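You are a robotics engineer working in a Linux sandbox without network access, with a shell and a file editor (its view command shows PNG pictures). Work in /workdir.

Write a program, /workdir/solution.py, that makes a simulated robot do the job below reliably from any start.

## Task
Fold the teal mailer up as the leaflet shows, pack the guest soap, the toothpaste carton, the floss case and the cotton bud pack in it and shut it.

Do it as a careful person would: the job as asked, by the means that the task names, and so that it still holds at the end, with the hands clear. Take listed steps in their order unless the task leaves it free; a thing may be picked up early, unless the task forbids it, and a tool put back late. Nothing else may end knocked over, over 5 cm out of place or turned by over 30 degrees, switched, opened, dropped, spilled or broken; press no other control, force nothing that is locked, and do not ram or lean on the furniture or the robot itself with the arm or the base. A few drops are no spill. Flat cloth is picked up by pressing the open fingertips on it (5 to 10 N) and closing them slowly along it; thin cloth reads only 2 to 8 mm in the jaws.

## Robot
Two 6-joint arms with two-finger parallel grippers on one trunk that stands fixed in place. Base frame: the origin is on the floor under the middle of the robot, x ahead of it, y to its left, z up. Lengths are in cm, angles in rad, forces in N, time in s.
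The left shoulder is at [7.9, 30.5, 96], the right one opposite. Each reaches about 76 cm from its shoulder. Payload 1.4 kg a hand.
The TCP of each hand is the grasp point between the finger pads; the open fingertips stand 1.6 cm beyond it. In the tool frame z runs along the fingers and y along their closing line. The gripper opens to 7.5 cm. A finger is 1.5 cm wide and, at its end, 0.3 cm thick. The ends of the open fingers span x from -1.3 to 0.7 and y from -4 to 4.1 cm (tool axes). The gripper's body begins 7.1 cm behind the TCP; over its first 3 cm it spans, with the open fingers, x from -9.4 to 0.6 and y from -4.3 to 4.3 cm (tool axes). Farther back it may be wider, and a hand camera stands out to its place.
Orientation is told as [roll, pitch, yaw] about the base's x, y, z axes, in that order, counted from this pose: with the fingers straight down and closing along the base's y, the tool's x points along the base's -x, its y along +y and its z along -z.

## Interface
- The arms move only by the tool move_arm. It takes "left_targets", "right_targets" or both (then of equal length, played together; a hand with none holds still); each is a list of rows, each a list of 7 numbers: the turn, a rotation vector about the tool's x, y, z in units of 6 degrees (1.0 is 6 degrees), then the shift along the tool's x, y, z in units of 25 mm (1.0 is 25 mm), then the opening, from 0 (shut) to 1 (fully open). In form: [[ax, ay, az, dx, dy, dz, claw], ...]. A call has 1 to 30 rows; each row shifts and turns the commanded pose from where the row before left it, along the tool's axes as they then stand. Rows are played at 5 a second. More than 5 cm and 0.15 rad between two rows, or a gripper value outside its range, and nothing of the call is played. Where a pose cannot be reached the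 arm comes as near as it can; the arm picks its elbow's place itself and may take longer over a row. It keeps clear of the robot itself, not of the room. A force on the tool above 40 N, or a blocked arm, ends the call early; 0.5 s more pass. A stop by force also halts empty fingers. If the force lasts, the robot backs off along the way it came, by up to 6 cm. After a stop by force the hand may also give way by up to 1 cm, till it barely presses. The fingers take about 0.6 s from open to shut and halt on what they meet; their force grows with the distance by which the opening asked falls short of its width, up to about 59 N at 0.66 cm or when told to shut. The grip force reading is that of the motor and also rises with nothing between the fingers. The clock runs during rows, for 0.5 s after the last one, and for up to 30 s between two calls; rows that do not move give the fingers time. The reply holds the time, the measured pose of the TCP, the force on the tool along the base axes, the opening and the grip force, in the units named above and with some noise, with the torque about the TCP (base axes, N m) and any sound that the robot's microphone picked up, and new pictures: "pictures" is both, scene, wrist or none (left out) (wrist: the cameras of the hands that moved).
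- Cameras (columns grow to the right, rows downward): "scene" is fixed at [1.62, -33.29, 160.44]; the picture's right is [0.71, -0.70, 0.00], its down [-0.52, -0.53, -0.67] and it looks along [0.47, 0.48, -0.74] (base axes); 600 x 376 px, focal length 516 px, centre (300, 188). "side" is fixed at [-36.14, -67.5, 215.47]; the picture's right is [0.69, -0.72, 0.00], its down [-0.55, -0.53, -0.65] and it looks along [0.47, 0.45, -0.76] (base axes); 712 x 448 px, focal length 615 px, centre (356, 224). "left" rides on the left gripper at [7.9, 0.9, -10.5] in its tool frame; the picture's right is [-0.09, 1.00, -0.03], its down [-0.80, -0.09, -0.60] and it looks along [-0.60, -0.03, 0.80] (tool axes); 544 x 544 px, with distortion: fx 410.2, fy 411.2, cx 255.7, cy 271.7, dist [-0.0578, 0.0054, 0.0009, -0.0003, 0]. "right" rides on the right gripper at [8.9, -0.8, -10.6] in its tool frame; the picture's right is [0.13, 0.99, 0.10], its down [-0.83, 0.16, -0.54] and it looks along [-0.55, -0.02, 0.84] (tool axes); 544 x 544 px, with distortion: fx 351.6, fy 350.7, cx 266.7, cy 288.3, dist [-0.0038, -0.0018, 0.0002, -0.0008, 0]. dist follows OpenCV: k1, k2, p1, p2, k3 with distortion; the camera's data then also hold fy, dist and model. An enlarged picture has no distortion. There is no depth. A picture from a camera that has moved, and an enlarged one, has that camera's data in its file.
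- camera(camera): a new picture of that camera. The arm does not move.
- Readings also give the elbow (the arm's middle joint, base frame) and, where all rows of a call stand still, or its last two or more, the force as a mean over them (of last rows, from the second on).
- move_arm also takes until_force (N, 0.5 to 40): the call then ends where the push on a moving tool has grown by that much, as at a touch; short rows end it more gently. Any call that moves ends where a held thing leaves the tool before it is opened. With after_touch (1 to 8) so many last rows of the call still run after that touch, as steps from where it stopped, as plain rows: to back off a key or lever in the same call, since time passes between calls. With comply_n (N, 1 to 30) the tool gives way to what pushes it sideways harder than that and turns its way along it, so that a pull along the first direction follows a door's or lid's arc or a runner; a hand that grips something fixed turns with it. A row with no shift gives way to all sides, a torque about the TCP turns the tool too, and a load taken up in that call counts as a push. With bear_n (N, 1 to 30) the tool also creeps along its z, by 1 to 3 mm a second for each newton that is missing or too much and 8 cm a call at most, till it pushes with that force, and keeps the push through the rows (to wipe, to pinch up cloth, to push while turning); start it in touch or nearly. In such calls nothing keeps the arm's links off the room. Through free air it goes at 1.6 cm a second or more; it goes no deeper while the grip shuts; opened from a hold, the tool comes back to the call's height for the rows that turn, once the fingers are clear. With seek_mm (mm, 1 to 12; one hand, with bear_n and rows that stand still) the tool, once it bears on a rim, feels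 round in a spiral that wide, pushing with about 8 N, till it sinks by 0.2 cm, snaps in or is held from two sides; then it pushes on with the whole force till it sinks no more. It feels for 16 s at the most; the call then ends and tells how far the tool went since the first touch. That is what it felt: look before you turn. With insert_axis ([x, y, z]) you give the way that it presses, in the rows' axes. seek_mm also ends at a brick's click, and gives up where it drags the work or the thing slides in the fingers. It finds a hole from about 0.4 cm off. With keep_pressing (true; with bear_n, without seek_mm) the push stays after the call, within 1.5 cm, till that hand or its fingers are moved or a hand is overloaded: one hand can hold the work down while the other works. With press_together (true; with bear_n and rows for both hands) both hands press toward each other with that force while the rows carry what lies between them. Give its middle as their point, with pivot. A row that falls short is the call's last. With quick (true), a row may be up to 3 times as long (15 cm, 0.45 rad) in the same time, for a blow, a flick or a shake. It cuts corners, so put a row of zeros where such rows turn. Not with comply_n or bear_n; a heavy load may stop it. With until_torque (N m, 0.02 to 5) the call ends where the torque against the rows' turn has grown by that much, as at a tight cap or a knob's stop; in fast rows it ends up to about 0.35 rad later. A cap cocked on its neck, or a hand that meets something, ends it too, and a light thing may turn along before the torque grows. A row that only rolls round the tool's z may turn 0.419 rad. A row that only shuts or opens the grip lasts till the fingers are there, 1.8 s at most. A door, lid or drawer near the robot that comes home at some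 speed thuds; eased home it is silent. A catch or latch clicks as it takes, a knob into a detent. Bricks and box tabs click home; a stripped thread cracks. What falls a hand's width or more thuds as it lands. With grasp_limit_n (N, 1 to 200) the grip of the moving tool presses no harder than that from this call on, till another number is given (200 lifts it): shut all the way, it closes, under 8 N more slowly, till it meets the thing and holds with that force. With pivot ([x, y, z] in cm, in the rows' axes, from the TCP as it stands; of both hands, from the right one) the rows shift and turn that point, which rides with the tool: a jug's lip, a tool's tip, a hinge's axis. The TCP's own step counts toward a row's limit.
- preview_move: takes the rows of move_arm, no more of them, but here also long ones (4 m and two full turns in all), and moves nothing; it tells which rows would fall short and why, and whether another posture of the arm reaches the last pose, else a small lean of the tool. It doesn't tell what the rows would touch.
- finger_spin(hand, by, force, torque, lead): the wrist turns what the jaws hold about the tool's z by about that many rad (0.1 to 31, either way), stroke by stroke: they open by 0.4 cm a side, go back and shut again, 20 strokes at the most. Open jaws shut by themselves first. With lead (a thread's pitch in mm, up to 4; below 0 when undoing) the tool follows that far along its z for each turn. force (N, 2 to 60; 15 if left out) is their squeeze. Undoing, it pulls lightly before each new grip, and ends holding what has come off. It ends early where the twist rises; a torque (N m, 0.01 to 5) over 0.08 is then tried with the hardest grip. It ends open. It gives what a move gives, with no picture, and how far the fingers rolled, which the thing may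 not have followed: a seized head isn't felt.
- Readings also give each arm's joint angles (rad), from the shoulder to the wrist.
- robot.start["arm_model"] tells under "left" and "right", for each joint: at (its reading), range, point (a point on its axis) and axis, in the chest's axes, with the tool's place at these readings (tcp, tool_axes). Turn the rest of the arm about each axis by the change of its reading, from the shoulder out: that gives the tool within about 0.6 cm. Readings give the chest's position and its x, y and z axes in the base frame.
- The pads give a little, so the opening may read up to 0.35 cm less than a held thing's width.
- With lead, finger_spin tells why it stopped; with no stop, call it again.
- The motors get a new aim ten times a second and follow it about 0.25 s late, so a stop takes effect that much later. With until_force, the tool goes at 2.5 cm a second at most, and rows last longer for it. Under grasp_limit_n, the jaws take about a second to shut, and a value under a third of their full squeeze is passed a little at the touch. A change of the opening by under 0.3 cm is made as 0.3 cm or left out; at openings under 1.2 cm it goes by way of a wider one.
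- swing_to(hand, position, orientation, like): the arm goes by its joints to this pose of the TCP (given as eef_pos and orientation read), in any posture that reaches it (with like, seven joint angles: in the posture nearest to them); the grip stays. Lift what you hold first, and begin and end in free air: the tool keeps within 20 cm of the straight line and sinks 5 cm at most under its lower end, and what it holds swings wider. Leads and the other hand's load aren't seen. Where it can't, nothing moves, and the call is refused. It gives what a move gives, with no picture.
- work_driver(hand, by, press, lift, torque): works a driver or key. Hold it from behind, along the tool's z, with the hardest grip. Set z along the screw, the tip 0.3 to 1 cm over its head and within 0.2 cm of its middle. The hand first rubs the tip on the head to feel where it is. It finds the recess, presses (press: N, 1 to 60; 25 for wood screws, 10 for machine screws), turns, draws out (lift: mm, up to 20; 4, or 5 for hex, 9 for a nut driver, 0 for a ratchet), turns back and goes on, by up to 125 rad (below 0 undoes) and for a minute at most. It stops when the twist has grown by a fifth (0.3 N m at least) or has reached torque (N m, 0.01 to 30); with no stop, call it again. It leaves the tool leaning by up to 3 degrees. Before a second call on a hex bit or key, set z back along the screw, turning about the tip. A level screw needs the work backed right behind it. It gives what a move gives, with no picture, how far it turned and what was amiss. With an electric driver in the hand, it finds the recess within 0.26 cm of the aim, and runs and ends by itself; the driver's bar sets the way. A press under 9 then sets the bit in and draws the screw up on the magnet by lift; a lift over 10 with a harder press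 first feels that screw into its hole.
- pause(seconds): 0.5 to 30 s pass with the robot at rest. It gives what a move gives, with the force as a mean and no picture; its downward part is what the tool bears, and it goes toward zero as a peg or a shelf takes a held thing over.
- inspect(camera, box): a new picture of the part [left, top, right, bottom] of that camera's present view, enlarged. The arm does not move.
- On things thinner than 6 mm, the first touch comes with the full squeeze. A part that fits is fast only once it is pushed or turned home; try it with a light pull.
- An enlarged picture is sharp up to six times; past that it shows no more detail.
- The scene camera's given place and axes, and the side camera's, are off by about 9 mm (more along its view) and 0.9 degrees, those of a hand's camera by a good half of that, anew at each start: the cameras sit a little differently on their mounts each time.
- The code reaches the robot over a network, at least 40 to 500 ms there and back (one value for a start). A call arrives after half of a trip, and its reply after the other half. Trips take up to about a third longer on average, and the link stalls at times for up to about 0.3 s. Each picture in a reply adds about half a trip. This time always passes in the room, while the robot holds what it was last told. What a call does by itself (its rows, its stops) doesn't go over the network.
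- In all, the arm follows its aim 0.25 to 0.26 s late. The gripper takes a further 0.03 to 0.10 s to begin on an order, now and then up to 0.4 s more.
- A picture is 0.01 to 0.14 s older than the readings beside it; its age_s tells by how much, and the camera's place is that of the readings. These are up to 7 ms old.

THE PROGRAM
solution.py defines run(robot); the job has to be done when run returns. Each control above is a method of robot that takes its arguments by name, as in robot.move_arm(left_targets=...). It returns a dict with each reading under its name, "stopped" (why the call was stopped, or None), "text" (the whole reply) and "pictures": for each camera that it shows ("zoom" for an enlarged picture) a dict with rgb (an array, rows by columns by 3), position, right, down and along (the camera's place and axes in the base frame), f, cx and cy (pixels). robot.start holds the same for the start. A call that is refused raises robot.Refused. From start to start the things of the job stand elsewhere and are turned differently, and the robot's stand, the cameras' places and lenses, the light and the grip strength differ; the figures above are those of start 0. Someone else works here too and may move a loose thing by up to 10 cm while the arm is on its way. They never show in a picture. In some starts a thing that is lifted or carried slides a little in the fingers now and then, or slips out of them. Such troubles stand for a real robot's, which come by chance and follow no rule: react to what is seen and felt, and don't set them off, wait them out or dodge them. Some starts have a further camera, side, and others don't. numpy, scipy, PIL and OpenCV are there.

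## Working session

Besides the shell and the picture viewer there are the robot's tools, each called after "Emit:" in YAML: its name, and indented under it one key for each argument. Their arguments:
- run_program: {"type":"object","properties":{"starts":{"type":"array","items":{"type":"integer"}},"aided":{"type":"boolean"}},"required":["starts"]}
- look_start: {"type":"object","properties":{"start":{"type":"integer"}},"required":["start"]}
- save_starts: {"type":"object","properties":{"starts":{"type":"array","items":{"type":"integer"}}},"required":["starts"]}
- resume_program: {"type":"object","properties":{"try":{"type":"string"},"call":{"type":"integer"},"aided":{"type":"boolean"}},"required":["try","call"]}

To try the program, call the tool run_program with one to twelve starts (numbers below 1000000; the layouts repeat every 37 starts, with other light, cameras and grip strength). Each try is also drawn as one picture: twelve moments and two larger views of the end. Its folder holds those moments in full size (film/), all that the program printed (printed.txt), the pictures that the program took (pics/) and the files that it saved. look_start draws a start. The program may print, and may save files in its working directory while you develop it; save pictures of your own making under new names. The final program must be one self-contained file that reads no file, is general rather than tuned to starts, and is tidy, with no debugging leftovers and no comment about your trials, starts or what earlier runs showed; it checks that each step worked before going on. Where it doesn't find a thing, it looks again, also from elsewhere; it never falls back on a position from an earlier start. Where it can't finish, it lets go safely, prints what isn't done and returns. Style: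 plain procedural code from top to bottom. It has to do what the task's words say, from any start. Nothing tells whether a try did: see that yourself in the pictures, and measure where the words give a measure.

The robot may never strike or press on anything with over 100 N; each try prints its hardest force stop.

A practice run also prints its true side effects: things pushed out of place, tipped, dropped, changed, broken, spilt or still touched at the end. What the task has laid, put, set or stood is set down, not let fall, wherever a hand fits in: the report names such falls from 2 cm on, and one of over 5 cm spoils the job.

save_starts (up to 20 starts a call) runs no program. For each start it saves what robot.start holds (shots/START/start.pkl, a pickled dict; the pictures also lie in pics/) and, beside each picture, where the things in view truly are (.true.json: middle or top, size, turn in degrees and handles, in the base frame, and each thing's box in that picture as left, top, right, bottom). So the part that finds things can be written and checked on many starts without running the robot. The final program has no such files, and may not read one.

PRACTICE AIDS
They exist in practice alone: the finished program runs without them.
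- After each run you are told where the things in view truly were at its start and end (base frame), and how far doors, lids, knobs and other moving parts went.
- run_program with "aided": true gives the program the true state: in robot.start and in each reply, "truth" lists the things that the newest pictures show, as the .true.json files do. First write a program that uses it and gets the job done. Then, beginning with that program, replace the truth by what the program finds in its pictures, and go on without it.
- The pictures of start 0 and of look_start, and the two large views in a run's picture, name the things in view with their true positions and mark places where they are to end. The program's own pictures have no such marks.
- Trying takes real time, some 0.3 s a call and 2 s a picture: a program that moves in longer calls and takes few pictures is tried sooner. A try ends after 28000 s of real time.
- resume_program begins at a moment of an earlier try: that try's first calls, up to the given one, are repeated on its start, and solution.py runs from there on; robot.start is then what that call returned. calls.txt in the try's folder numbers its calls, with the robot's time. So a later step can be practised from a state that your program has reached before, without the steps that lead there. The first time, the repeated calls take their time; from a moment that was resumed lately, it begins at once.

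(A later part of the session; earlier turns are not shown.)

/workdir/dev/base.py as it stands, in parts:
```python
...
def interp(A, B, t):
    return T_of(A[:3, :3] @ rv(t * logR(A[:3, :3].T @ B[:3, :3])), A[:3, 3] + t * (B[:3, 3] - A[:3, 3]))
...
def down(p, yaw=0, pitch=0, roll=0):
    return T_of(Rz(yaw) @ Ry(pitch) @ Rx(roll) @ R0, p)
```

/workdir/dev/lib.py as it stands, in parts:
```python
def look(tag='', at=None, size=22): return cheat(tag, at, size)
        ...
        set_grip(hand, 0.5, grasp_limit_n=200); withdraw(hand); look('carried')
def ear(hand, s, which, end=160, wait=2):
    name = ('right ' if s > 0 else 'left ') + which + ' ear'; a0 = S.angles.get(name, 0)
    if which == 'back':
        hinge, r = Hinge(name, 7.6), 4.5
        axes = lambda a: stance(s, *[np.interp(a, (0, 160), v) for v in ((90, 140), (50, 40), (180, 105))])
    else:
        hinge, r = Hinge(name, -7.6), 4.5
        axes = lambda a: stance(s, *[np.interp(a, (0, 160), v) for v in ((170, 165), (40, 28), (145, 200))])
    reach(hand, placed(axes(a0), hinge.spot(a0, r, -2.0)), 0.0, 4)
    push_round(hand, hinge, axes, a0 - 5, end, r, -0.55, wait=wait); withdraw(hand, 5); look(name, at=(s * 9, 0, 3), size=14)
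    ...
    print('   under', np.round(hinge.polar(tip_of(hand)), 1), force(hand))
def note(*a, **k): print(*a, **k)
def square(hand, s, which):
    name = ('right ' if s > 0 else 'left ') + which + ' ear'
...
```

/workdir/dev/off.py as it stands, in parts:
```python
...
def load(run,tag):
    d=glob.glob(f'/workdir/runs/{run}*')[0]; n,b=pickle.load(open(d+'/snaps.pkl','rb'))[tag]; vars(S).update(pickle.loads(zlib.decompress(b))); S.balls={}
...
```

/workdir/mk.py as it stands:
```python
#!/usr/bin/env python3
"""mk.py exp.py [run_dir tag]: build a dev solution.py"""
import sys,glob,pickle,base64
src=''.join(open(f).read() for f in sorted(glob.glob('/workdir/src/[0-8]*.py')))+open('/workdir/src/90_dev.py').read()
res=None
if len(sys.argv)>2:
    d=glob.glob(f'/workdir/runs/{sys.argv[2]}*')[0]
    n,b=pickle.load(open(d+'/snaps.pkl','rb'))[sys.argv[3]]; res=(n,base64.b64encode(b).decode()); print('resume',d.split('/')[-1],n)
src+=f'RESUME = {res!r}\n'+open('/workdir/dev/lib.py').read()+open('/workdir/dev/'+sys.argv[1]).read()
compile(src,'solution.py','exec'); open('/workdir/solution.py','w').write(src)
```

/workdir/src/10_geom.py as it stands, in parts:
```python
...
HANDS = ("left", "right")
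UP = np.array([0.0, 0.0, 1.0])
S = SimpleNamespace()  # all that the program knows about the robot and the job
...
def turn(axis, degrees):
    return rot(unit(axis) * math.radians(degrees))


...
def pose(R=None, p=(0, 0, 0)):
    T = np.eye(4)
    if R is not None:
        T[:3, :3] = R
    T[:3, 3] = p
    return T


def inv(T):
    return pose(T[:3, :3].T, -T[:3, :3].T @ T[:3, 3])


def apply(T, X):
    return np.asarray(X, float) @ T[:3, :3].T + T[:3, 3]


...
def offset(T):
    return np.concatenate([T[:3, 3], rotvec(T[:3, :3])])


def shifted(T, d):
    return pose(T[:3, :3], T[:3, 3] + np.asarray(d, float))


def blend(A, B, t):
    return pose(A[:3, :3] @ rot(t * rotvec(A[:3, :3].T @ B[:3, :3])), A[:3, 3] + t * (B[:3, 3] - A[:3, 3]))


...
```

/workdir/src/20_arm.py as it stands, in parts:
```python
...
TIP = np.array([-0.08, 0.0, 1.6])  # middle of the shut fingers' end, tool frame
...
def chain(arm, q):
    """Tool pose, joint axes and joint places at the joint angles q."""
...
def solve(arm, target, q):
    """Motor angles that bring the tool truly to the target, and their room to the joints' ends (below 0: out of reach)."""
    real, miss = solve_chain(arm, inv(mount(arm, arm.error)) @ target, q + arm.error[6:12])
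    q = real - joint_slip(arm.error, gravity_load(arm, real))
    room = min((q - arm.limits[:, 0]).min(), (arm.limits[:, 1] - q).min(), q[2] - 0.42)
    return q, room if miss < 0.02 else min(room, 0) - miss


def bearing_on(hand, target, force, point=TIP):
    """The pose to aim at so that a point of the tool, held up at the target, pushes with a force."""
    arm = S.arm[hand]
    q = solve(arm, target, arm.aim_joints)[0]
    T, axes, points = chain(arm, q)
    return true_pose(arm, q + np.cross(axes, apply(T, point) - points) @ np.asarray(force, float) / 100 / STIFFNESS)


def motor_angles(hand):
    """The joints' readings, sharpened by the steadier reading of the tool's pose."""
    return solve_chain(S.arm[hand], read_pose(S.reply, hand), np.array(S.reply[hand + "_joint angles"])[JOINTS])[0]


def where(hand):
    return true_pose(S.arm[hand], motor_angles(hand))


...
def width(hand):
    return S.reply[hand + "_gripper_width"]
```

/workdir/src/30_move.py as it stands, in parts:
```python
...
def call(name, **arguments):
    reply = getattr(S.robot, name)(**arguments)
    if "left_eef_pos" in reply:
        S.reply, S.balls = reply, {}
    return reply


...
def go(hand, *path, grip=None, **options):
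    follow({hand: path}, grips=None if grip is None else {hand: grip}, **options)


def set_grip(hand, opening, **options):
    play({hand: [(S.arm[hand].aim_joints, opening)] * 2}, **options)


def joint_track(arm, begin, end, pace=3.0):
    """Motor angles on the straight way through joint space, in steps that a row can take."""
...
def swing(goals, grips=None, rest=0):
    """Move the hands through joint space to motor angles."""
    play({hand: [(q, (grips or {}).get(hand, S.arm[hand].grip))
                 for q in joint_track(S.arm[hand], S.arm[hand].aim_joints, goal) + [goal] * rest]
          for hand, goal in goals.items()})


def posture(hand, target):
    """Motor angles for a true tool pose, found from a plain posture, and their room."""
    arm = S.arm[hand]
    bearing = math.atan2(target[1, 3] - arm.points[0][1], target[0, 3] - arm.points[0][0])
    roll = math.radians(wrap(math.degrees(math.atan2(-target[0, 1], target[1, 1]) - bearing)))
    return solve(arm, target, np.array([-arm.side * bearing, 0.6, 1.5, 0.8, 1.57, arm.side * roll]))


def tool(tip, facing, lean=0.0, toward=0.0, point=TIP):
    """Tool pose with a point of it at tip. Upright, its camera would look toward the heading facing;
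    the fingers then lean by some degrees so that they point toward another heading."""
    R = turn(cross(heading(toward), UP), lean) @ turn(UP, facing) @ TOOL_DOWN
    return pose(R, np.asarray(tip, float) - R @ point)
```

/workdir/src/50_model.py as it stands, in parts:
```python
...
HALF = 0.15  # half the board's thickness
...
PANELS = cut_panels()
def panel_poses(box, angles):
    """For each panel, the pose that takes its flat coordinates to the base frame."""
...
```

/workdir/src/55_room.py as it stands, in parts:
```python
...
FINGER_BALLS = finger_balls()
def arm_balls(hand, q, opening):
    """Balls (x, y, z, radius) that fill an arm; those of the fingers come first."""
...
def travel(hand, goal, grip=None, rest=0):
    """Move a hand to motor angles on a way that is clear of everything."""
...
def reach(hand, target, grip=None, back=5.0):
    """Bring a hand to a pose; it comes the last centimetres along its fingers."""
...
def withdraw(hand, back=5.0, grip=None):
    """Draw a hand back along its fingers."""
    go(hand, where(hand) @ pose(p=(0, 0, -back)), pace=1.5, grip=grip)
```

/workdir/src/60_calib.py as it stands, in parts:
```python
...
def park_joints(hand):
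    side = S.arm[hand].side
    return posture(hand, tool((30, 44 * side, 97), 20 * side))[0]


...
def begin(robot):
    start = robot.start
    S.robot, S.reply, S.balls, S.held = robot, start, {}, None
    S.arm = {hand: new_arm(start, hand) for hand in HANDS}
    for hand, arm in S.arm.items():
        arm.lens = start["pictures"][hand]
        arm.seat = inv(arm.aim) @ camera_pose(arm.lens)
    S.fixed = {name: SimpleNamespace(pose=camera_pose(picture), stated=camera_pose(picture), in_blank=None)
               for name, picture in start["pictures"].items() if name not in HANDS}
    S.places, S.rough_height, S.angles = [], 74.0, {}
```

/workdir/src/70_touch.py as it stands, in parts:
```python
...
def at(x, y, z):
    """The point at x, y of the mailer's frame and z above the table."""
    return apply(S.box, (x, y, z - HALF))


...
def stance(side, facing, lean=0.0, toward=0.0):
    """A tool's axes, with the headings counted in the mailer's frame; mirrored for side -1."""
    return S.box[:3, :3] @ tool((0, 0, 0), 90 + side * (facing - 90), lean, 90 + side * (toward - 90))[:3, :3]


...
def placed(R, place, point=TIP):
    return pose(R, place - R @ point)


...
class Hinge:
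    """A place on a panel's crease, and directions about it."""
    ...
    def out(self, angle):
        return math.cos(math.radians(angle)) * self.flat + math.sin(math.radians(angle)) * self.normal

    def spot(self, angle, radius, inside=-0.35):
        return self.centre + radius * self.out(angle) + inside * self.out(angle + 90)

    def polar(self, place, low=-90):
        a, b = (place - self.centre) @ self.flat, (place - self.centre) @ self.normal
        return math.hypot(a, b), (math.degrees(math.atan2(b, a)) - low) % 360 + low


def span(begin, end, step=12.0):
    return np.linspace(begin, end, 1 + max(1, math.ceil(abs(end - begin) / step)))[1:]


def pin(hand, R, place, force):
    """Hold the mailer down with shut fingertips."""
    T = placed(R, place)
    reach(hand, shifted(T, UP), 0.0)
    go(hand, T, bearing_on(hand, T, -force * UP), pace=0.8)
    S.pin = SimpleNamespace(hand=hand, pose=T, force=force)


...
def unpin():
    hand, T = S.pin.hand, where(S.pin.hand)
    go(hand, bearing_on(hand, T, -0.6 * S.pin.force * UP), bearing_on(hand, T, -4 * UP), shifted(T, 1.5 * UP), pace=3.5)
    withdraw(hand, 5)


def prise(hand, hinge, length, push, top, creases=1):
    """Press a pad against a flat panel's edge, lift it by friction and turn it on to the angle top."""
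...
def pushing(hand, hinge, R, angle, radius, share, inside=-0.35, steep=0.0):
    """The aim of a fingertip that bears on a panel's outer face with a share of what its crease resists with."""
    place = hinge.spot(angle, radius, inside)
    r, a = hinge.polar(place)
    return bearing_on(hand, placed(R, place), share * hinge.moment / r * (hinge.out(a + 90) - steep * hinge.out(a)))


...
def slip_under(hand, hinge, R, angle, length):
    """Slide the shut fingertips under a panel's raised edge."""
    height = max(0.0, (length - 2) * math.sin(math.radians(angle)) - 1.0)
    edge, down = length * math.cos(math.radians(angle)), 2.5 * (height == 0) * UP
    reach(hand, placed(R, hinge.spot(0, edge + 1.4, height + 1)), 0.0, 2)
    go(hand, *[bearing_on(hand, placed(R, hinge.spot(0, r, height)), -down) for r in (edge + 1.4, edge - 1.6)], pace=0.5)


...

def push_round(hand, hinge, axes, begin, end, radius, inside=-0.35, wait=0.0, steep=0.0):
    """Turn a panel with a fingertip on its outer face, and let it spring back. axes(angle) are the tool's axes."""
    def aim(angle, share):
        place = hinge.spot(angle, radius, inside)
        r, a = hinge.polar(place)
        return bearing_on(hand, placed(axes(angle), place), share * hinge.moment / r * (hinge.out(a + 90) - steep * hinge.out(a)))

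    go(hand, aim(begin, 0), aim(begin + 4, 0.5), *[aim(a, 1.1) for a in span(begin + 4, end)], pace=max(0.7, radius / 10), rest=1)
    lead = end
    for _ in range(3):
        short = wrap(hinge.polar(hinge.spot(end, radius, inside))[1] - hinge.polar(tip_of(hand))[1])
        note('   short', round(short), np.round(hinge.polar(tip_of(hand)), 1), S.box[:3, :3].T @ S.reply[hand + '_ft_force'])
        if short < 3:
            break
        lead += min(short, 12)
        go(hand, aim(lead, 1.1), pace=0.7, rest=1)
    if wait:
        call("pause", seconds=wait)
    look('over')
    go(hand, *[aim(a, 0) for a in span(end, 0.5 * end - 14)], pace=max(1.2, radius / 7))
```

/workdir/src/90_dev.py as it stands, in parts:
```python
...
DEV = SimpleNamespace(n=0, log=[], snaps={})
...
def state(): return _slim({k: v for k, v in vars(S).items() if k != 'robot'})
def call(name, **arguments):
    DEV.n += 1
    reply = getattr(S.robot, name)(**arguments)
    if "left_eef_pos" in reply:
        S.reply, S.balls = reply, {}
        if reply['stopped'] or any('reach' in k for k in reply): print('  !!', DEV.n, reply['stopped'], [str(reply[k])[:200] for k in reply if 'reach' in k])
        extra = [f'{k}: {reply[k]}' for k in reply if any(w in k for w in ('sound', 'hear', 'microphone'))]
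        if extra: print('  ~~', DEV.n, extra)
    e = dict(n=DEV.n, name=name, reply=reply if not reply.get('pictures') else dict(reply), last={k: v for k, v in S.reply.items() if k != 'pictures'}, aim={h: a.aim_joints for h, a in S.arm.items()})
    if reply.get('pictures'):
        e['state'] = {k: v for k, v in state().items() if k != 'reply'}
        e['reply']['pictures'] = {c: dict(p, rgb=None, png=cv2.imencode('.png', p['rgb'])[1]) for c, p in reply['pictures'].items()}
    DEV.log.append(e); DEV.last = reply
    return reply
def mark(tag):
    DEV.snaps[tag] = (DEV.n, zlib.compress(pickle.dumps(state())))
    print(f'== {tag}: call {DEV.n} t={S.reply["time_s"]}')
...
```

Emit:
resume_program:
  try: "043_start12"
  call: 334
  aided: true

```text
start 12: the program ran to its end; ended at 661 s after 31 calls; force stops 0; side effects: kit box is still touched; picture: runs/048_start12/film.png
truly, at the start (base frame, cm): teal mailer middle [43.4, -0.2, 73.6], turned -156.0 degrees; guest soap middle [31.8, -34.0, 74.5], turned 145.0 degrees; teal mailer inside top [43.6, -0.6, 73.8], turned -156.0 degrees; toothpaste carton middle [44.9, 27.2, 74.5], turned 177.0 degrees; floss case middle [40.2, -30.4, 74.3], turned -172.0 degrees; cotton bud pack middle [28.5, 38.1, 74.4], turned 172.0 degrees; teal mailer right front ear middle [28.3, 2.8, 73.6], turned to -0.0 degrees (shut 90.0, open 0.0); teal mailer front wall middle [39.8, 8.0, 73.6], turned to 0.0 degrees (shut 90.0, open 0.0); teal mailer right back ear middle [35.4, -13.3, 73.6], turned to 0.0 degrees (shut 90.0, open 0.0); teal mailer right wall top middle [28.0, -6.9, 73.6], turned to 0.0 degrees (shut 90.0, open 0.0); teal mailer right outer wall middle [31.1, -5.6, 73.6], turned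 to -0.0 degrees (shut 90.0, open 0.0); teal mailer right inner wall middle [25.0, -8.3, 73.6], turned to 0.0 degrees (shut 90.0, open 0.0); teal mailer right lid wing middle [40.1, -21.1, 73.6], turned to 0.0 degrees (shut 90.0, open 0.0); teal mailer back wall middle [47.0, -8.4, 73.6], turned to -0.0 degrees (shut 90.0, open 0.0); teal mailer left front ear middle [51.4, 13.0, 73.6], turned to -0.0 degrees (shut 90.0, open 0.0); teal mailer lid middle [50.5, -16.4, 73.6], turned to -0.0 degrees (shut 90.0, open 0.0)
truly, at the end (base frame, cm): teal mailer middle [42.5, -0.4, 73.6], turned -94.0 degrees; guest soap middle [31.8, -34.0, 74.5], turned 145.0 degrees; teal mailer inside top [42.9, -0.4, 73.8], turned -94.0 degrees; toothpaste carton middle [44.9, 27.2, 74.5], turned 177.0 degrees; floss case middle [40.2, -30.3, 74.3], turned -173.0 degrees; cotton bud pack middle [28.5, 38.1, 74.4], turned 172.0 degrees; teal mailer right wall top middle [41.9, -10.4, 79.8], turned to 80.9 degrees (shut 90.0, open 0.0); teal mailer left front ear middle [39.8, 9.9, 76.6], turned to 88.5 degrees (shut 90.0, open 0.0); teal mailer left back ear middle [46.5, 9.4, 76.6], turned to 89.4 degrees (shut 90.0, open 0.0); teal mailer right inner wall middle [41.9, -10.0, 76.8], turned to 98.4 degrees (shut 90.0, open 0.0); teal mailer right outer wall middle [41.9, -10.7, 76.7], turned to 89.6 degrees (shut 90.0, open 0.0); teal mailer right front ear middle [38.5, -10.2, 76.6], turned to 89.5 degrees (shut 90.0, open 0.0); teal mailer left outer wall middle [43.4, 13.0, 73.6], turned to 0.0 degrees (shut 90.0, open 0.0); teal mailer front wall middle [36.5, 0.0, 76.7], turned to 87.9 degrees (shut 90.0, open 0.0); teal mailer back wall middle [48.5, -0.8, 76.7], turned to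 87.9 degrees (shut 90.0, open 0.0); teal mailer right lid wing middle [50.3, -12.4, 85.1], turned to -0.6 degrees (shut 90.0, open 0.0)
truly, parts that move: teal mailer right front ear turns from 90 (shut) to 0 (open) degrees: -0 at the start, -0 to 90 on the way, 89.5 at the end; teal mailer front wall turns from 90 (shut) to 0 (open) degrees: 0 at the start, 0 to 87.9 on the way, 87.9 at the end; teal mailer right back ear turns from 90 (shut) to 0 (open) degrees: 0 at the start, 0 to 90 on the way, 89.5 at the end; teal mailer right wall top turns from 90 (shut) to 0 (open) degrees: 0 at the start, 0 to 97.5 on the way, 80.9 at the end; teal mailer right outer wall turns from 90 (shut) to 0 (open) degrees: -0 at the start, -0 to 90.4 on the way, 89.6 at the end; teal mailer right inner wall turns from 90 (shut) to 0 (open) degrees: 0 at the start, 0 to 110 on the way, 98.4 at the end; teal mailer right lid wing turns from 90 (shut) to 0 (open) degrees: 0 at the start, -0.6 to 0 on the way, -0.6 at the end; teal mailer back wall turns from 90 (shut) to 0 (open) degrees: -0 at the start, -0 to 87.9 on the way, 87.9 at the end
w 3.43 0.7 [ 0.21 -0.09  1.7 ] [8.95 0.05 1.39] [336] low ([42.5, -0.4, 73.6], -94.0, 0) Rinner=57.1
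w 2.7 6.3 [-0.59 -1.64  2.4 ] [9.35 0.11 1.29] [338] 10 ([42.5, -0.4, 73.6], -94.0, 0) Rinner=66.5 Rrim=95.2
w 2.32 12.9 [ 3.4  -2.77  5.5 ] [9.43 0.07 1.28] [341] g16 ([42.5, -0.4, 73.6], -94.0, 0) Rinner=81.8 Router=90.2 Rrim=83.2
w 0.92 14.8 [ 2.12 -1.66  3.9 ] [10.14  0.11  1.26] [344] g22 ([42.5, -0.4, 73.6], -94.0, 0) Rinner=110.0 Rrim=70.1
== in: call 344 t=642.4
w 0.92 10.6 [ 1.31 -0.11  3.3 ] [10.06  0.05  1.27] [346] g10 ([42.5, -0.4, 73.6], -94.0, 0) 
w 0.92 6.0 [ 0.57 -0.96  1.4 ] [10.09  0.08  1.27] [348] g5 ([42.5, -0.4, 73.6], -94.0, 0) 
w 0.95 6.3 [-1.22  1.62  3.9 ] [10.16 -0.06  1.08] [350] down ([42.5, -0.4, 73.6], -94.0, 0) Rinner=102.3 Rrim=78.0
w 3.05 0.1 [-1.05  0.73  0.3 ] [10.06 -0.16  1.12] [353] open ([42.5, -0.4, 73.6], -94.0, 0) Rinner=100.8
[355] out ([42.5, -0.4, 73.6], -94.0, 0) 
== out: call 355 t=651.0
  ~~ 358 ['heard: click, click']
w 0.0 35.6 [ 0.06 -0.9   7.7 ] [10.19 -0.7   6.53] [359] press6 ([42.5, -0.4, 73.6], -94.0, 0) back=87.8 front=87.9 Rinner=98.4 Rrim=80.8
w 0.0 35.9 [ 1.42 -1.7  12.9 ] [10.26 -0.76  6.42] [361] press12 ([42.5, -0.4, 73.6], -94.0, 0) 
w 0.0 35.9 [ 0.51 -0.06 20.9 ] [10.37 -0.82  6.3 ] [363] press18 ([42.5, -0.4, 73.6], -94.0, 0) 
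[365] end ([42.5, -0.4, 73.6], -94.0, 0) Router=89.6
== end: call 365 t=661.1
```

```bash
cd /workdir && python3 - <<'E'
p='dev/lib.py'; s=open(p).read()
s=s[:s.index('def ear(')]+"def note(*a, **k): print(*a, **k)\n"
open(p,'w').write(s)
p='src/30_move.py'; s=open(p).read()
s=s.replace('''        S.reply, S.balls = reply, {}
''','''        S.reply, S.balls = reply, {}
    S.clicks += str(reply.get("heard")).count("click")
''')
open(p,'w').write(s)
p='src/90_dev.py'; s=open(p).read()
s=s.replace("    e = dict(n=DEV.n,","    S.clicks = getattr(S, 'clicks', 0) + str(reply.get('heard')).count('click')\n    e = dict(n=DEV.n,")
open(p,'w').write(s)
p='src/60_calib.py'; s=open(p).read()
s=s.replace("S.robot, S.reply, S.balls, S.held = robot, start, {}, None","S.robot, S.reply, S.balls, S.held, S.clicks = robot, start, {}, None, 0")
s=s.replace("S.angles = [], 74.0, {}","S.angles = [], 74.0, dict.fromkeys(PANELS, 0.0)")
open(p,'w').write(s)
p='src/70_touch.py'; s=open(p).read()
s=s[:s.index('def push_round')].rstrip()+'\n'
open(p,'w').write(s)
E
cat > src/82_sides.py <<'E'


# ---------------------------------------------------------------- the ears and the side walls
# The mailer faces the robot from here on, so each hand has one side of it.

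def hold_floor(hand):
    side = S.arm[hand].side
    pin(hand, stance(side, 80, 35, 55), at(-5 * side, 0, 0.45), 14)


def fold_ear(hand, wall):
    name, side = f"{hand} {wall} ear", -S.arm[hand].side
    hinge, angle = Hinge(name, 7.6 if wall == "back" else -7.6), S.angles[name]
    stances = ((90, 140), (50, 40), (180, 105)) if wall == "back" else ((170, 165), (40, 28), (145, 200))

    def axes(a):
        return stance(side, *[np.interp(a, (0, 160), pair) for pair in stances])

    def aim(a, share):
        return pushing(hand, hinge, axes(a), a, 4.5, share, -0.55)

    reach(hand, placed(axes(angle), hinge.spot(angle, 4.5, -2.0)), 0.0, 4)
    go(hand, aim(angle - 5, 0), *[aim(a, 1.1) for a in span(angle, 150)], pace=0.7, rest=4)
    go(hand, *[aim(a, 0) for a in span(150, 62)], pace=1.2)
    withdraw(hand, 5)


def square_wall(hand, wall):
    """Set a wall upright by pressing its ear down."""
    side, end = -S.arm[hand].side, 1 if wall == "back" else -1
    corner = apply(panel_poses(S.box, S.angles)[f"{hand} {wall} ear"], (13.0 * side, 11.62 * end, 0.8))
    R, low = stance(side, 100, 55, 165), at(9.2 * side, 2.6 * end, 5.2)
    reach(hand, placed(R, corner + UP), 0.0, 3)
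    go(hand, bearing_on(hand, placed(R, low), -3 * UP), pace=0.5, rest=1)
    go(hand, placed(R, low + 2.5 * UP), pace=1)


def rolling(hand, turned):
    """Aim and opening of a hand whose inner pad has turned the inner wall so far, while its outer pad backs the outer wall."""
    side = -S.arm[hand].side
    hinge = Hinge(hand + " outer", np.interp(turned, (150, 230), (-0.3, 0.4)))
    outer = min(90, turned - 20)
    rim = outer + np.interp(turned - outer, (20, 60, 125), (8, 35, 96))
    radius = np.interp(turned, (30, 70, 185, 238), (4.5, 2.8, 2.8, 5.3))
    place = hinge.spot(turned, radius, -HALF) + 6.09 * hinge.out(outer) + 0.68 * hinge.out(rim)
    lean, forward = np.interp(turned, (110, 180, 225, 240), (48, 30, 10, 0)), np.interp(turned, (60, 150, 230), (0, 20, 30))
    R = S.box[:3, :3] @ turn((0, side, 0), lean) @ tool((0, 0, 0), 90, forward, 90)[:3, :3]
    gap = (np.interp(turned, (112, 130, 170, 195), (2.0, 1.2, 1.0, HALF)) + (hinge.centre - place) @ hinge.flat) / math.cos(math.radians(lean))
    gap = min(gap, 7.5) if turned > 112 else np.interp(turned, (75, 108), (0, 5.2))
    pad = np.array([TIP[0], side * gap / 2, TIP[2]])
    force = np.interp(turned, (100, 118, 200, 238), (1.4, 4.0, 4.0, 1.0)) * hinge.out(turned + 90) - np.interp(turned, (180, 210, 238), (0, 3, 1)) * hinge.flat
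    return bearing_on(hand, placed(R, place, pad), force, pad), gap / 7.5


def roll_wall(hand):
    """Raise a side wall, roll it over the ears and squeeze its tabs across the floor into their slots."""
    side = -S.arm[hand].side
    edge = apply(panel_poses(S.box, S.angles)[hand + " inner"], (23.2 * side, 0, 0))
    hinge = Hinge(hand + " outer", -0.3)
    radius, angle = hinge.polar(edge)
    slip_under(hand, hinge, stance(side, 90, 48, 180), angle, radius)
    aims, openings = zip(*[rolling(hand, a) for a in span(30, 240, 8)])
    go(hand, *aims, grip=openings, pace=0.8, rest=1)
    look('rolled')
    R = stance(side, 90, 30, 90)
    for squeeze in (12, 24, 36, 200, 200):
        go(hand, placed(R, at((10.48 - min(width(hand), 2.8) / 2) * side, 0.4, 1.2)), grip=0.0, rest=2, grasp_limit_n=squeeze)
        note('   squeeze', squeeze, width(hand))
        if width(hand) < 1.1:
            break
    T = placed(R, at(10.05 * side, 0.4, 1.2))
    go(hand, T, grasp_limit_n=5, rest=1)
    go(hand, bearing_on(hand, T, -8 * UP), pace=0.7, rest=2)
    look('down')
    go(hand, where(hand))
    set_grip(hand, 0.4, grasp_limit_n=200)
    withdraw(hand, 7)


def press_rim(hand):
    side = -S.arm[hand].side
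    T = placed(stance(side, 140, 25, 130), at(9.9 * side, 0.3, 6.5))
    reach(hand, shifted(T, UP), 0.0, 2)
    go(hand, T, bearing_on(hand, T, -12 * UP), pace=0.7, rest=1)
    go(hand, T, shifted(T, 2 * UP), pace=2)
E
cat > dev/x33.py <<'E'
def main(robot):
    unpin(); travel('left', park_joints('left')); hand = 'left'
    hold_floor('right'); look('pinned')
    prise(hand, Hinge(hand + ' rim', 0), 6.74, 10, 36, 2); look('prised', at=(-17, 0, 2), size=12); mark('prised')
    roll_wall(hand); look('out'); press_rim(hand); look('pressed')
    travel('left', park_joints('left')); unpin(); travel('right', park_joints('right')); look('end'); mark('sides')
E
./mk.py x33.py 048 end
```

```text
resume 048_start12 365
```

Emit:
resume_program:
  try: "048_start12"
  call: 365
  aided: true

```text
start 12: the program ran to its end; ended at 750 s after 52 calls; force stops 0; side effects: none; picture: runs/049_start12/film.png
truly, at the start (base frame, cm): teal mailer middle [43.4, -0.2, 73.6], turned -156.0 degrees; guest soap middle [31.8, -34.0, 74.5], turned 145.0 degrees; teal mailer inside top [43.6, -0.6, 73.8], turned -156.0 degrees; toothpaste carton middle [44.9, 27.2, 74.5], turned 177.0 degrees; floss case middle [40.2, -30.4, 74.3], turned -172.0 degrees; cotton bud pack middle [28.5, 38.1, 74.4], turned 172.0 degrees; teal mailer right front ear middle [28.3, 2.8, 73.6], turned to -0.0 degrees (shut 90.0, open 0.0); teal mailer front wall middle [39.8, 8.0, 73.6], turned to 0.0 degrees (shut 90.0, open 0.0); teal mailer right back ear middle [35.4, -13.3, 73.6], turned to 0.0 degrees (shut 90.0, open 0.0); teal mailer right wall top middle [28.0, -6.9, 73.6], turned to 0.0 degrees (shut 90.0, open 0.0); teal mailer right outer wall middle [31.1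, -5.6, 73.6], turned to -0.0 degrees (shut 90.0, open 0.0); teal mailer right inner wall middle [25.0, -8.3, 73.6], turned to 0.0 degrees (shut 90.0, open 0.0); teal mailer right lid wing middle [40.1, -21.1, 73.6], turned to 0.0 degrees (shut 90.0, open 0.0); teal mailer back wall middle [47.0, -8.4, 73.6], turned to -0.0 degrees (shut 90.0, open 0.0); teal mailer left front ear middle [51.4, 13.0, 73.6], turned to -0.0 degrees (shut 90.0, open 0.0); teal mailer lid middle [50.5, -16.4, 73.6], turned to -0.0 degrees (shut 90.0, open 0.0)
truly, at the end (base frame, cm): teal mailer middle [42.4, -0.7, 73.6], turned -93.0 degrees; guest soap middle [31.8, -34.0, 74.5], turned 145.0 degrees; teal mailer inside top [42.8, -0.7, 73.8], turned -93.0 degrees; toothpaste carton middle [45.0, 26.8, 74.5], turned 177.0 degrees; floss case middle [40.2, -30.3, 74.3], turned -173.0 degrees; cotton bud pack middle [28.5, 38.1, 74.4], turned 172.0 degrees; teal mailer right lid wing middle [49.9, -12.6, 85.1], turned to -0.6 degrees (shut 90.0, open 0.0); teal mailer right wall top middle [41.8, -10.7, 79.8], turned to 80.9 degrees (shut 90.0, open 0.0); teal mailer right front ear middle [38.5, -10.5, 76.6], turned to 89.5 degrees (shut 90.0, open 0.0); teal mailer right outer wall middle [41.8, -11.0, 76.7], turned to 89.6 degrees (shut 90.0, open 0.0); teal mailer left wall top middle [43.0, 9.3, 79.8], turned to 80.4 degrees (shut 90.0, open 0.0); teal mailer left front ear middle [39.7, 9.5, 76.6], turned to 89.5 degrees (shut 90.0, open 0.0); teal mailer right inner wall middle [41.8, -10.3, 76.8], turned to 98.3 degrees (shut 90.0, open 0.0); teal mailer left lid wing middle [51.3, 10.2, 85.1], turned to 0.0 degrees (shut 90.0, open 0.0); teal mailer left outer wall middle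 [43.0, 9.6, 76.7], turned to 89.6 degrees (shut 90.0, open 0.0); teal mailer left inner wall middle [43.0, 8.9, 76.8], turned to 98.9 degrees (shut 90.0, open 0.0)
truly, parts that move: teal mailer right front ear turns from 90 (shut) to 0 (open) degrees: -0 at the start, -0 to 90 on the way, 89.5 at the end; teal mailer front wall turns from 90 (shut) to 0 (open) degrees: 0 at the start, 0 to 89.3 on the way, 89.3 at the end; teal mailer right back ear turns from 90 (shut) to 0 (open) degrees: 0 at the start, 0 to 0 on the way, 0 at the end; teal mailer right wall top turns from 90 (shut) to 0 (open) degrees: 0 at the start, 0 to 97.5 on the way, 80.9 at the end; teal mailer right outer wall turns from 90 (shut) to 0 (open) degrees: -0 at the start, -0 to 90.4 on the way, 89.6 at the end; teal mailer right inner wall turns from 90 (shut) to 0 (open) degrees: 0 at the start, 0 to 110 on the way, 98.3 at the end; teal mailer right lid wing turns from 90 (shut) to 0 (open) degrees: 0 at the start, -0.6 to 0 on the way, -0.6 at the end; teal mailer back wall turns from 90 (shut) to 0 (open) degrees: -0 at the start, -0 to 89.3 on the way, 89.3 at the end
[372] pinned ([42.5, -0.5, 73.6], -93.0, 0) 
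 1/6.4 2/6.4 5/6.4 6/6.4 9/6.4 12/6.4 15/6.4 19/6.4 22/6.4 28/6.4 34/6.4 41/6.5   prise 1.4
[391] prised ([42.5, -0.5, 73.6], -93.0, 0) Linner=9.5
== prised: call 391 t=701.9
[397] rolled ([42.5, -0.5, 73.6], -93.0, 0) LfrontE=89.8 Linner=52.9 Louter=90.3 Lrim=99.2
   squeeze 12 2.78
   squeeze 24 1.94
   squeeze 36 0.89
  ~~ 402 ['heard: click, click']
[403] down ([42.5, -0.6, 73.6], -93.0, 0) front=88.9 Linner=100.1 Lrim=80.3
[407] out ([42.5, -0.6, 73.6], -93.0, 0) Linner=98.9
[412] pressed ([42.5, -0.6, 73.6], -93.0, 0) 
[417] end ([42.4, -0.7, 73.6], -93.0, 0) 
== sides: call 417 t=749.6
```

```bash
cd /workdir && cat > dev/x34.py <<'E'
def rows_for(hand, qs):
    arm = S.arm[hand]; prev = arm.aim; rows = []
    Ts = [chain(arm, q)[0] for q in qs]
    for T in [pose(blend(prev, Ts[0], 0.5)[:3, :3], (40, prev[1, 3], 95))] + Ts:
        step = offset(inv(prev) @ T); prev = T
        rows.append([*map(float, step[3:] / math.radians(6)), *map(float, step[:3] / 2.5), 0.0])
    return rows
def main(robot):
    rng = np.random.default_rng(0); data = []
    swing({h: posture(h, tool((38, 30 * S.arm[h].side, 100), 0))[0] for h in HANDS}, {h: 0.0 for h in HANDS})
    while len(data) < 500:
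        tracks = {}
        for b in HANDS:
            s = S.arm[b].side; x, z = rng.uniform(33, 50), rng.uniform(75, 92); br = -40 * s
            o = br + rng.uniform(-110, 110), rng.uniform(0, 65), br + rng.uniform(-100, 100); track = []
            for y in np.linspace(18, -3, 29):
                T = tool((x, y * s, z), *o)
                q, room = posture(b, T) if not track else solve(S.arm[b], T, q)
                if room < 0.02: break
                track.append(q)
            tracks[b] = track
        n = min(map(len, tracks.values()))
        if n < 20: continue
        r = robot.preview_move(**{b + '_targets': rows_for(b, tracks[b][:n]) for b in HANDS})
        data.append(({b: tracks[b][:1] + tracks[b][:n] for b in HANDS}, r['text']))
    pickle.dump((data, state()), open('probe.pkl', 'wb'))
    for d in data[:3]: print(d[1][:400])
E
./mk.py x34.py 018 A
```

```text
resume 018_start12 68
```

Emit:
resume_program:
  try: "018_start12"
  call: 68
  aided: true

```text
start 12: the program ran to its end; ended at 125 s after 1 calls; force stops 0; side effects: none; picture: runs/050_start12/film.png
truly, at the start (base frame, cm): teal mailer middle [43.4, -0.2, 73.6], turned -156.0 degrees; guest soap middle [31.8, -34.0, 74.5], turned 145.0 degrees; teal mailer inside top [43.6, -0.6, 73.8], turned -156.0 degrees; toothpaste carton middle [44.9, 27.2, 74.5], turned 177.0 degrees; floss case middle [40.2, -30.4, 74.3], turned -172.0 degrees; cotton bud pack middle [28.5, 38.1, 74.4], turned 172.0 degrees; teal mailer right front ear middle [28.3, 2.8, 73.6], turned to -0.0 degrees (shut 90.0, open 0.0); teal mailer front wall middle [39.8, 8.0, 73.6], turned to 0.0 degrees (shut 90.0, open 0.0); teal mailer right back ear middle [35.4, -13.3,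 73.6], turned to 0.0 degrees (shut 90.0, open 0.0); teal mailer right wall top middle [28.0, -6.9, 73.6], turned to 0.0 degrees (shut 90.0, open 0.0); teal mailer right outer wall middle [31.1, -5.6, 73.6], turned to -0.0 degrees (shut 90.0, open 0.0); teal mailer right inner wall middle [25.0, -8.3, 73.6], turned to 0.0 degrees (shut 90.0, open 0.0); teal mailer right lid wing middle [40.1, -21.1, 73.6], turned to 0.0 degrees (shut 90.0, open 0.0); teal mailer back wall middle [47.0, -8.4, 73.6], turned to -0.0 degrees (shut 90.0, open 0.0); teal mailer left front ear middle [51.4, 13.0, 73.6], turned to -0.0 degrees (shut 90.0, open 0.0); teal mailer lid middle [50.5, -16.4, 73.6], turned to -0.0 degrees (shut 90.0, open 0.0)
truly, at the end (base frame, cm): teal mailer middle [40.5, 6.6, 73.6], turned -174.0 degrees; guest soap middle [31.8, -34.0, 74.5], turned 145.0 degrees; teal mailer inside top [40.5, 6.2, 73.8], turned -174.0 degrees; toothpaste carton middle [44.9, 27.2, 74.5], turned 177.0 degrees; floss case middle [40.2, -30.4, 74.3], turned -172.0 degrees; cotton bud pack middle [28.5, 38.1, 74.4], turned 172.0 degrees; teal mailer tuck flap middle [43.0, -19.5, 73.6], turned to -0.0 degrees (shut 90.0, open 0.0); teal mailer lid middle [42.2, -11.1, 73.6], turned to 0.0 degrees (shut 90.0, open 0.0); teal mailer right lid wing middle [30.8, -12.3, 73.6], turned to 0.0 degrees (shut 90.0, open 0.0); teal mailer front wall middle [39.7, 15.5, 73.6], turned to 0.0 degrees (shut 90.0, open 0.0); teal mailer left lid wing middle [53.6, -10.1, 73.6], turned to 0.0 degrees (shut 90.0, open 0.0); teal mailer right front ear middle [27.1, 14.1, 73.6], turned to 0.0 degrees (shut 90.0, open 0.0); teal mailer left front ear middle [52.2, 16.6, 73.6], turned to 0.0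 degrees (shut 90.0, open 0.0); teal mailer back wall middle [41.4, -2.3, 73.6], turned to -0.0 degrees (shut 90.0, open 0.0); teal mailer right back ear middle [28.8, -3.4, 73.6], turned to 0.0 degrees (shut 90.0, open 0.0); teal mailer right outer wall middle [27.2, 5.3, 73.6], turned to 0.0 degrees (shut 90.0, open 0.0)
truly, parts that move: teal mailer right front ear turns from 90 (shut) to 0 (open) degrees: -0 at the start, -0 to -0 on the way, 0 at the end; teal mailer front wall turns from 90 (shut) to 0 (open) degrees: 0 at the start, 0 to 0 on the way, 0 at the end; teal mailer right back ear turns from 90 (shut) to 0 (open) degrees: 0 at the start, 0 to 0 on the way, 0 at the end; teal mailer right wall top turns from 90 (shut) to 0 (open) degrees: 0 at the start, 0 to 0 on the way, -0 at the end; teal mailer right outer wall turns from 90 (shut) to 0 (open) degrees: -0 at the start, -0 to -0 on the way, 0 at the end; teal mailer right inner wall turns from 90 (shut) to 0 (open) degrees: 0 at the start, 0 to 0 on the way, 0 at the end; teal mailer right lid wing turns from 90 (shut) to 0 (open) degrees: 0 at the start, 0 to 0 on the way, 0 at the end; teal mailer back wall turns from 90 (shut) to 0 (open) degrees: -0 at the start, -0 to -0 on the way, -0 at the end
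  !! 69 None ['row 10 (row 10: joint 4 at its end (1 is at the shoulder); short by 1.6 cm and 0.035 rad)']
Traceback (most recent call last):
  File "solution.py", line 1204, in run
    main(robot)
    ~~~~^^^^^^^
  File "solution.py", line 1264, in main
    swing({h: posture(h, tool((38, 30 * S.arm[h].side, 100), 0))[0] for h in HANDS}, {h: 0.0 for h in HANDS})
    ~~~~~^^^^^^^^^^^^^^^^^^^^^^^^^^^^^^^^^^^^^^^^^^^^^^^^^^^^^^^^^^^^^^^^^^^^^^^^^^^^^^^^^^^^^^^^^^^^^^^^^^^^
  File "solution.py", line 314, in swing
    play({hand: [(q, (grips or {}).get(hand, S.arm[hand].grip))
    ~~~~^^^^^^^^^^^^^^^^^^^^^^^^^^^^^^^^^^^^^^^^^^^^^^^^^^^^^^^
  File "solution.py", line 262, in play
    raise Failed("a move was cut short: " + trouble)
<run_path>.Failed: a move was cut short: row 10 (row 10: joint 4 at its end (1 is at the shoulder); short by 1.6 cm and 0.035 rad)
```

```bash
cd /workdir && sed -i 's/(38, 30 \* S.arm\[h\].side, 100)/(38, 30 * S.arm[h].side, 92)/; s/prev\[1, 3\], 95/prev[1, 3], 90/' dev/x34.py && ./mk.py x34.py 018 A
```

```text
resume 018_start12 68
```

Emit:
resume_program:
  try: "018_start12"
  call: 68
  aided: true

```text
start 12: the program ran to its end; ended at 187 s after 501 calls; force stops 0; side effects: none; picture: runs/051_start12/film.png
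truly, at the start (base frame, cm): teal mailer middle [43.4, -0.2, 73.6], turned -156.0 degrees; guest soap middle [31.8, -34.0, 74.5], turned 145.0 degrees; teal mailer inside top [43.6, -0.6, 73.8], turned -156.0 degrees; toothpaste carton middle [44.9, 27.2, 74.5], turned 177.0 degrees; floss case middle [40.2, -30.4, 74.3], turned -172.0 degrees; cotton bud pack middle [28.5, 38.1, 74.4], turned 172.0 degrees; teal mailer right front ear middle [28.3, 2.8, 73.6], turned to -0.0 degrees (shut 90.0, open 0.0); teal mailer front wall middle [39.8, 8.0, 73.6], turned to 0.0 degrees (shut 90.0, open 0.0); teal mailer right back ear middle [35.4, -13.3, 73.6], turned to 0.0 degrees (shut 90.0, open 0.0); teal mailer right wall top middle [28.0, -6.9, 73.6], turned to 0.0 degrees (shut 90.0, open 0.0); teal mailer right outer wall middle [31.1, -5.6, 73.6], turned to -0.0 degrees (shut 90.0, open 0.0); teal mailer right inner wall middle [25.0, -8.3, 73.6], turned to 0.0 degrees (shut 90.0, open 0.0); teal mailer right lid wing middle [40.1, -21.1, 73.6], turned to 0.0 degrees (shut 90.0, open 0.0); teal mailer back wall middle [47.0, -8.4, 73.6], turned to -0.0 degrees (shut 90.0, open 0.0); teal mailer left front ear middle [51.4, 13.0, 73.6], turned to -0.0 degrees (shut 90.0, open 0.0); teal mailer lid middle [50.5, -16.4, 73.6], turned to -0.0 degrees (shut 90.0, open 0.0)
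truly, at the end (base frame, cm): teal mailer middle [40.5, 6.6, 73.6], turned -174.0 degrees; guest soap middle [31.8, -34.0, 74.5], turned 145.0 degrees; teal mailer inside top [40.5, 6.2, 73.8], turned -174.0 degrees; toothpaste carton middle [44.9, 27.2, 74.5], turned 177.0 degrees; floss case middle [40.2, -30.4, 74.3], turned -172.0 degrees; cotton bud pack middle [28.5, 38.1, 74.4], turned 172.0 degrees; teal mailer tuck flap middle [43.0, -19.5, 73.6], turned to -0.0 degrees (shut 90.0, open 0.0); teal mailer front wall middle [39.7, 15.5, 73.6], turned to 0.0 degrees (shut 90.0, open 0.0); teal mailer right front ear middle [27.1, 14.1, 73.6], turned to 0.0 degrees (shut 90.0, open 0.0); teal mailer right lid wing middle [30.8, -12.3, 73.6], turned to 0.0 degrees (shut 90.0, open 0.0); teal mailer lid middle [42.2, -11.1, 73.6], turned to 0.0 degrees (shut 90.0, open 0.0); teal mailer left front ear middle [52.2, 16.6, 73.6], turned to 0.0 degrees (shut 90.0, open 0.0); teal mailer left lid wing middle [53.6, -10.1, 73.6], turned to 0.0 degrees (shut 90.0, open 0.0); teal mailer right outer wall middle [27.2, 5.3, 73.6], turned to 0.0 degrees (shut 90.0, open 0.0); teal mailer left outer wall middle [53.8, 7.9, 73.6], turned to 0.0 degrees (shut 90.0, open 0.0); teal mailer right back ear middle [28.8, -3.4, 73.6], turned to 0.0 degrees (shut 90.0, open 0.0)
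truly, parts that move: teal mailer right front ear turns from 90 (shut) to 0 (open) degrees: -0 at the start, -0 to -0 on the way, 0 at the end; teal mailer front wall turns from 90 (shut) to 0 (open) degrees: 0 at the start, 0 to 0 on the way, 0 at the end; teal mailer right back ear turns from 90 (shut) to 0 (open) degrees: 0 at the start, 0 to 0 on the way, 0 at the end; teal mailer right wall top turns from 90 (shut) to 0 (open) degrees: 0 at the start, 0 to 0 on the way, 0 at the end; teal mailer right outer wall turns from 90 (shut) to 0 (open) degrees: -0 at the start, -0 to -0 on the way, 0 at the end; teal mailer right inner wall turns from 90 (shut) to 0 (open) degrees: 0 at the start, 0 to 0 on the way, 0 at the end; teal mailer right lid wing turns from 90 (shut) to 0 (open) degrees: 0 at the start, 0 to 0 on the way, 0 at the end; teal mailer back wall turns from 90 (shut) to 0 (open) degrees: -0 at the start, -0 to -0 on the way, -0 at the end
every row is in reach
every row is in reach
left hand would fall short: row 21 (row 21: the arm would meet the other arm; short by 0.4 cm and 0.0 rad; another posture of the arm reaches the last pose)
```

```bash
cd /workdir && cat > dev/k9.py <<'E'
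exec(open('/workdir/dev/off.py').read())
data,st=pickle.load(open('/workdir/runs/051_start12/probe.pkl','rb')); vars(S).update(st)
nf=2*len(FINGER_BALLS); names=['fin']*nf+['body']*9+['mot']*3+['stalk']*4+['cam']+['wr']*5+['fore']*6+['up']*6
def gp(tr,i):
    a,b=[arm_balls(h,tr[h][i],0) for h in HANDS]
    D=np.linalg.norm(a[:,None,:3]-b[None,:,:3],axis=2)-a[:,None,3]-b[None,:,3]; k=np.unravel_index(D.argmin(),D.shape); return D.min(),'-'.join(sorted((names[k[0]],names[k[1]])))
for zero in (0,1):
    if zero:
        for h in HANDS: S.arm[h].error=np.zeros(22)
    res={}; free=[]
    for tr,t in data:
        m=[int(x) for x in re.findall(r'row (\d+): the arm would meet the other',t)]
        if m and min(m)>2:
            g,w=gp(tr,min(m)-1); res.setdefault(w,[]).append(g)
        elif 'every' in t: free.append(min(gp(tr,i)[0] for i in range(len(tr['left']))))
    for w,v in res.items(): print(w,len(v),np.percentile(v,[0,10,50,90,100]))
    print('free',np.percentile(free,[0,5,10,50]))
print([t[:300] for tr,t in data if 'other arm' in t][:3])
E
python3 dev/k9.py
```

```text
body-fin 15 [-2.37 -2.22 -1.57 -0.17  0.55]
wr-wr 30 [-2.95 -2.66 -1.46 -0.16  0.29]
fore-wr 16 [-3.14 -2.64 -0.6   0.42  1.29]
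fin-wr 13 [-2.26 -1.95 -0.95 -0.3   1.95]
body-wr 31 [-2.35 -2.08 -1.09  0.78  1.23]
cam-wr 15 [-3.73 -2.98 -2.03  0.32  1.62]
cam-fin 5 [-2.36 -1.99 -1.2   0.92  1.61]
mot-stalk 1 [-1.31 -1.31 -1.31 -1.31 -1.31]
body-body 3 [-2.35 -2.34 -2.3  -1.92 -1.83]
mot-wr 6 [-2.8  -2.37 -1.06 -0.25  0.02]
body-mot 2 [-3.36 -3.36 -3.35 -3.35 -3.35]
stalk-wr 2 [-2.2  -2.12 -1.82 -1.51 -1.43]
cam-mot 5 [-3.49 -3.38 -3.16 -2.58 -2.54]
fin-mot 5 [-2.83 -2.74 -2.39 -1.84 -1.72]
fore-fore 1 [-1.71 -1.71 -1.71 -1.71 -1.71]
up-wr 1 [0.74 0.74 0.74 0.74 0.74]
body-fore 2 [-1.39 -1.18 -0.34  0.51  0.72]
cam-fore 3 [0.22 0.37 0.95 1.04 1.07]
body-cam 4 [-2.37 -2.22 -1.76 -0.41  0.12]
fin-fin 1 [-2.14 -2.14 -2.14 -2.14 -2.14]
fin-stalk 1 [-1.47 -1.47 -1.47 -1.47 -1.47]
free [-7.14 -6.25 -6.01 -3.62]
body-fin 15 [-2.02 -1.7  -1.29 -0.33  0.16]
wr-wr 26 [-1.41 -1.14 -0.24  0.36  0.53]
body-wr 36 [-1.48 -0.96 -0.39  0.09  0.19]
fore-wr 17 [-1.86 -1.47  0.36  1.01  1.76]
body-body 8 [-2.72 -2.4  -1.55 -1.24 -1.09]
stalk-wr 3 [-1.27 -1.14 -0.62 -0.49 -0.46]
cam-wr 13 [-1.92 -1.85 -1.61 -0.5  -0.1 ]
cam-fin 6 [-2.31 -2.28 -2.   -0.12  0.3 ]
body-mot 4 [-3.52 -3.51 -3.13 -2.48 -2.36]
mot-wr 4 [-1.08 -0.92 -0.45 -0.36 -0.35]
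cam-mot 5 [-3.87 -3.87 -2.48 -1.   -0.96]
body-cam 3 [-2.02 -1.99 -1.89 -1.1  -0.91]
fin-wr 10 [-0.97 -0.55 -0.14  0.53  0.56]
fin-mot 4 [-2.01 -1.94 -1.56 -1.1  -0.99]
fore-fore 1 [-1.43 -1.43 -1.43 -1.43 -1.43]
up-wr 1 [0.52 0.52 0.52 0.52 0.52]
body-fore 2 [-0.68 -0.54  0.05  0.63  0.77]
cam-fore 3 [-0.46 -0.42 -0.26 -0.07 -0.03]
body-stalk 1 [-1.79 -1.79 -1.79 -1.79 -1.79]
free [-7.24 -6.33 -5.96 -3.49]
['left hand would fall short: row 21 (row 21: the arm would meet the other arm; short by 0.4 cm and 0.0 rad; another posture of the arm reaches the last pose)', 'left hand would fall short: row 17 (row 17: the arm would meet the other arm; short by 0.4 cm and 0.0 rad; another posture of the arm reaches the last pose)', 'left hand would fall short: row 22, 23, 24 (row 22: the arm would meet the other arm; short by 0.7 cm and 0.0 rad; another posture of the arm reaches the last pose)\nright hand would fall short: row 23, 24 (row 23: the arm would meet the other arm; short by 0.7 cm and 0.0 rad; another posture of the ']
```

```bash
cd /workdir && cat > dev/k10.py <<'E'
exec(open('/workdir/dev/off.py').read())
load('038','back')
L=pickle.load(open('/workdir/runs/039_start12/log.pkl','rb'))
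nf=2*len(FINGER_BALLS); names=['fin']*nf+['body']*9+['mot']*3+['stalk']*4+['cam']+['wr']*5+['fore']*6+['up']*6
e=L[-1]; S.reply=e['reply']; print([(x['n'],x['last']['time_s']) for x in L], e['reply']['text'])
q={h:motor_angles(h) for h in HANDS}
def gp(ql,qr):
    a,b=arm_balls('left',ql,1),arm_balls('right',qr,0)
    D=np.linalg.norm(a[:,None,:3]-b[None,:,:3],axis=2)-a[:,None,3]-b[None,:,3]; o={}
    for i in range(len(a)):
        for j in range(len(b)):
            k=names[i]+'-'+names[j]; o[k]=min(o.get(k,99),round(D[i,j],1))
    return [(k,float(v)) for k,v in sorted(o.items(),key=lambda x:x[1])[:6]]
for zero in (0,1):
    if zero:
        for h in HANDS: S.arm[h].error=np.zeros(22)
    print(gp(q['left'],q['right'])); print(gp(q['left'],L[-2]['aim']['right'])); print(gp(e['aim']['left'],q['right'])); print(gp(e['aim']['left'],L[-2]['aim']['right']))
    a,b=L[-2]['aim']['left'],e['aim']['left']
    print([gp(a+(b-a)*t,L[-2]['aim']['right'])[0] for t in np.linspace(0.5,1,6)], len(joint_track(S.arm['left'],a,b)))
E
python3 dev/k10.py
```

```text
[(137, 260.0), (138, 266.8), (139, 268.9), (140, 270.3), (141, 273.7), (142, 277.1)] time_s: 277.1
left_eef_pos: [35.96, 17.18, 80.46]
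left_orientation: [-0.194, 0.082, 0.115]
left_ft_force: [0.4, 0.2, -0.4]
left_moment: [-0.02, 0.0, 0.0]
left_gripper_width: 7.51
left_gripper_force: 0.2
left_joint angles: [0.25, 0.555, 0.0, 1.876, 0.717, 1.361, 0.372]
left_elbow: [21.4, 26.1, 118.41]
right_eef_pos: [35.07, 3.97, 75.64]
right_orientation: [0.059, -0.244, 0.187]
right_ft_force: [0.6, -0.4, 5.9]
right_moment: [-0.02, 0.01, -0.04]
right_gripper_width: 0.0
right_gripper_force: 39.3
right_joint angles: [0.841, 0.831, 0.0, 1.56, 0.52, 1.67, 0.635]
right_elbow: [20.29, -14.01, 113.81]
left joints allow a turn about the tool's z of: [0.873, -1.396]
chest position: [0.01, -0.02, 95.98]
chest axes: [[1.0, 0.0, 0.0001], [0.0, 1.0, 0.0], [-0.0001, 0.0, 1.0]]
stops so far: 1
stopped in row 14 (left hand): the arm was blocked (arm near the other arm); the commanded pose is now the measured one
[('fin-body', 3.5), ('body-wr', 4.5), ('fin-wr', 5.0), ('mot-wr', 5.0), ('wr-wr', 5.4), ('fin-mot', 5.5)]
[('fin-wr', 2.5), ('body-wr', 4.8), ('mot-wr', 7.7), ('fin-body', 7.9), ('fin-mot', 8.4), ('fin-fore', 9.5)]
[('fin-body', 1.4), ('wr-wr', 2.9), ('mot-wr', 3.2), ('body-wr', 3.4), ('fin-mot', 3.5), ('body-body', 3.8)]
[('fin-wr', 0.4), ('body-wr', 2.7), ('mot-wr', 5.4), ('fin-body', 5.6), ('fin-mot', 6.1), ('fin-fore', 7.9)]
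[('fin-wr', 16.9), ('fin-wr', 13.5), ('fin-wr', 10.1), ('fin-wr', 6.6), ('fin-wr', 3.3), ('fin-wr', 0.4)] 14
[('fin-body', 3.6), ('body-wr', 4.8), ('fin-wr', 5.2), ('fin-mot', 5.7), ('mot-wr', 5.7), ('body-body', 6.2)]
[('fin-wr', 2.8), ('body-wr', 5.1), ('fin-body', 7.9), ('mot-wr', 8.2), ('fin-mot', 8.9), ('fin-fore', 9.9)]
[('fin-body', 1.6), ('fin-mot', 3.7), ('mot-wr', 3.8), ('body-body', 3.9), ('body-wr', 3.9), ('wr-wr', 3.9)]
[('fin-wr', 0.8), ('body-wr', 3.1), ('fin-body', 5.6), ('mot-wr', 5.9), ('fin-mot', 6.7), ('fin-fore', 8.3)]
[('fin-wr', 16.4), ('fin-wr', 13.3), ('fin-wr', 10.2), ('fin-wr', 6.9), ('fin-wr', 3.6), ('fin-wr', 0.8)] 14
```

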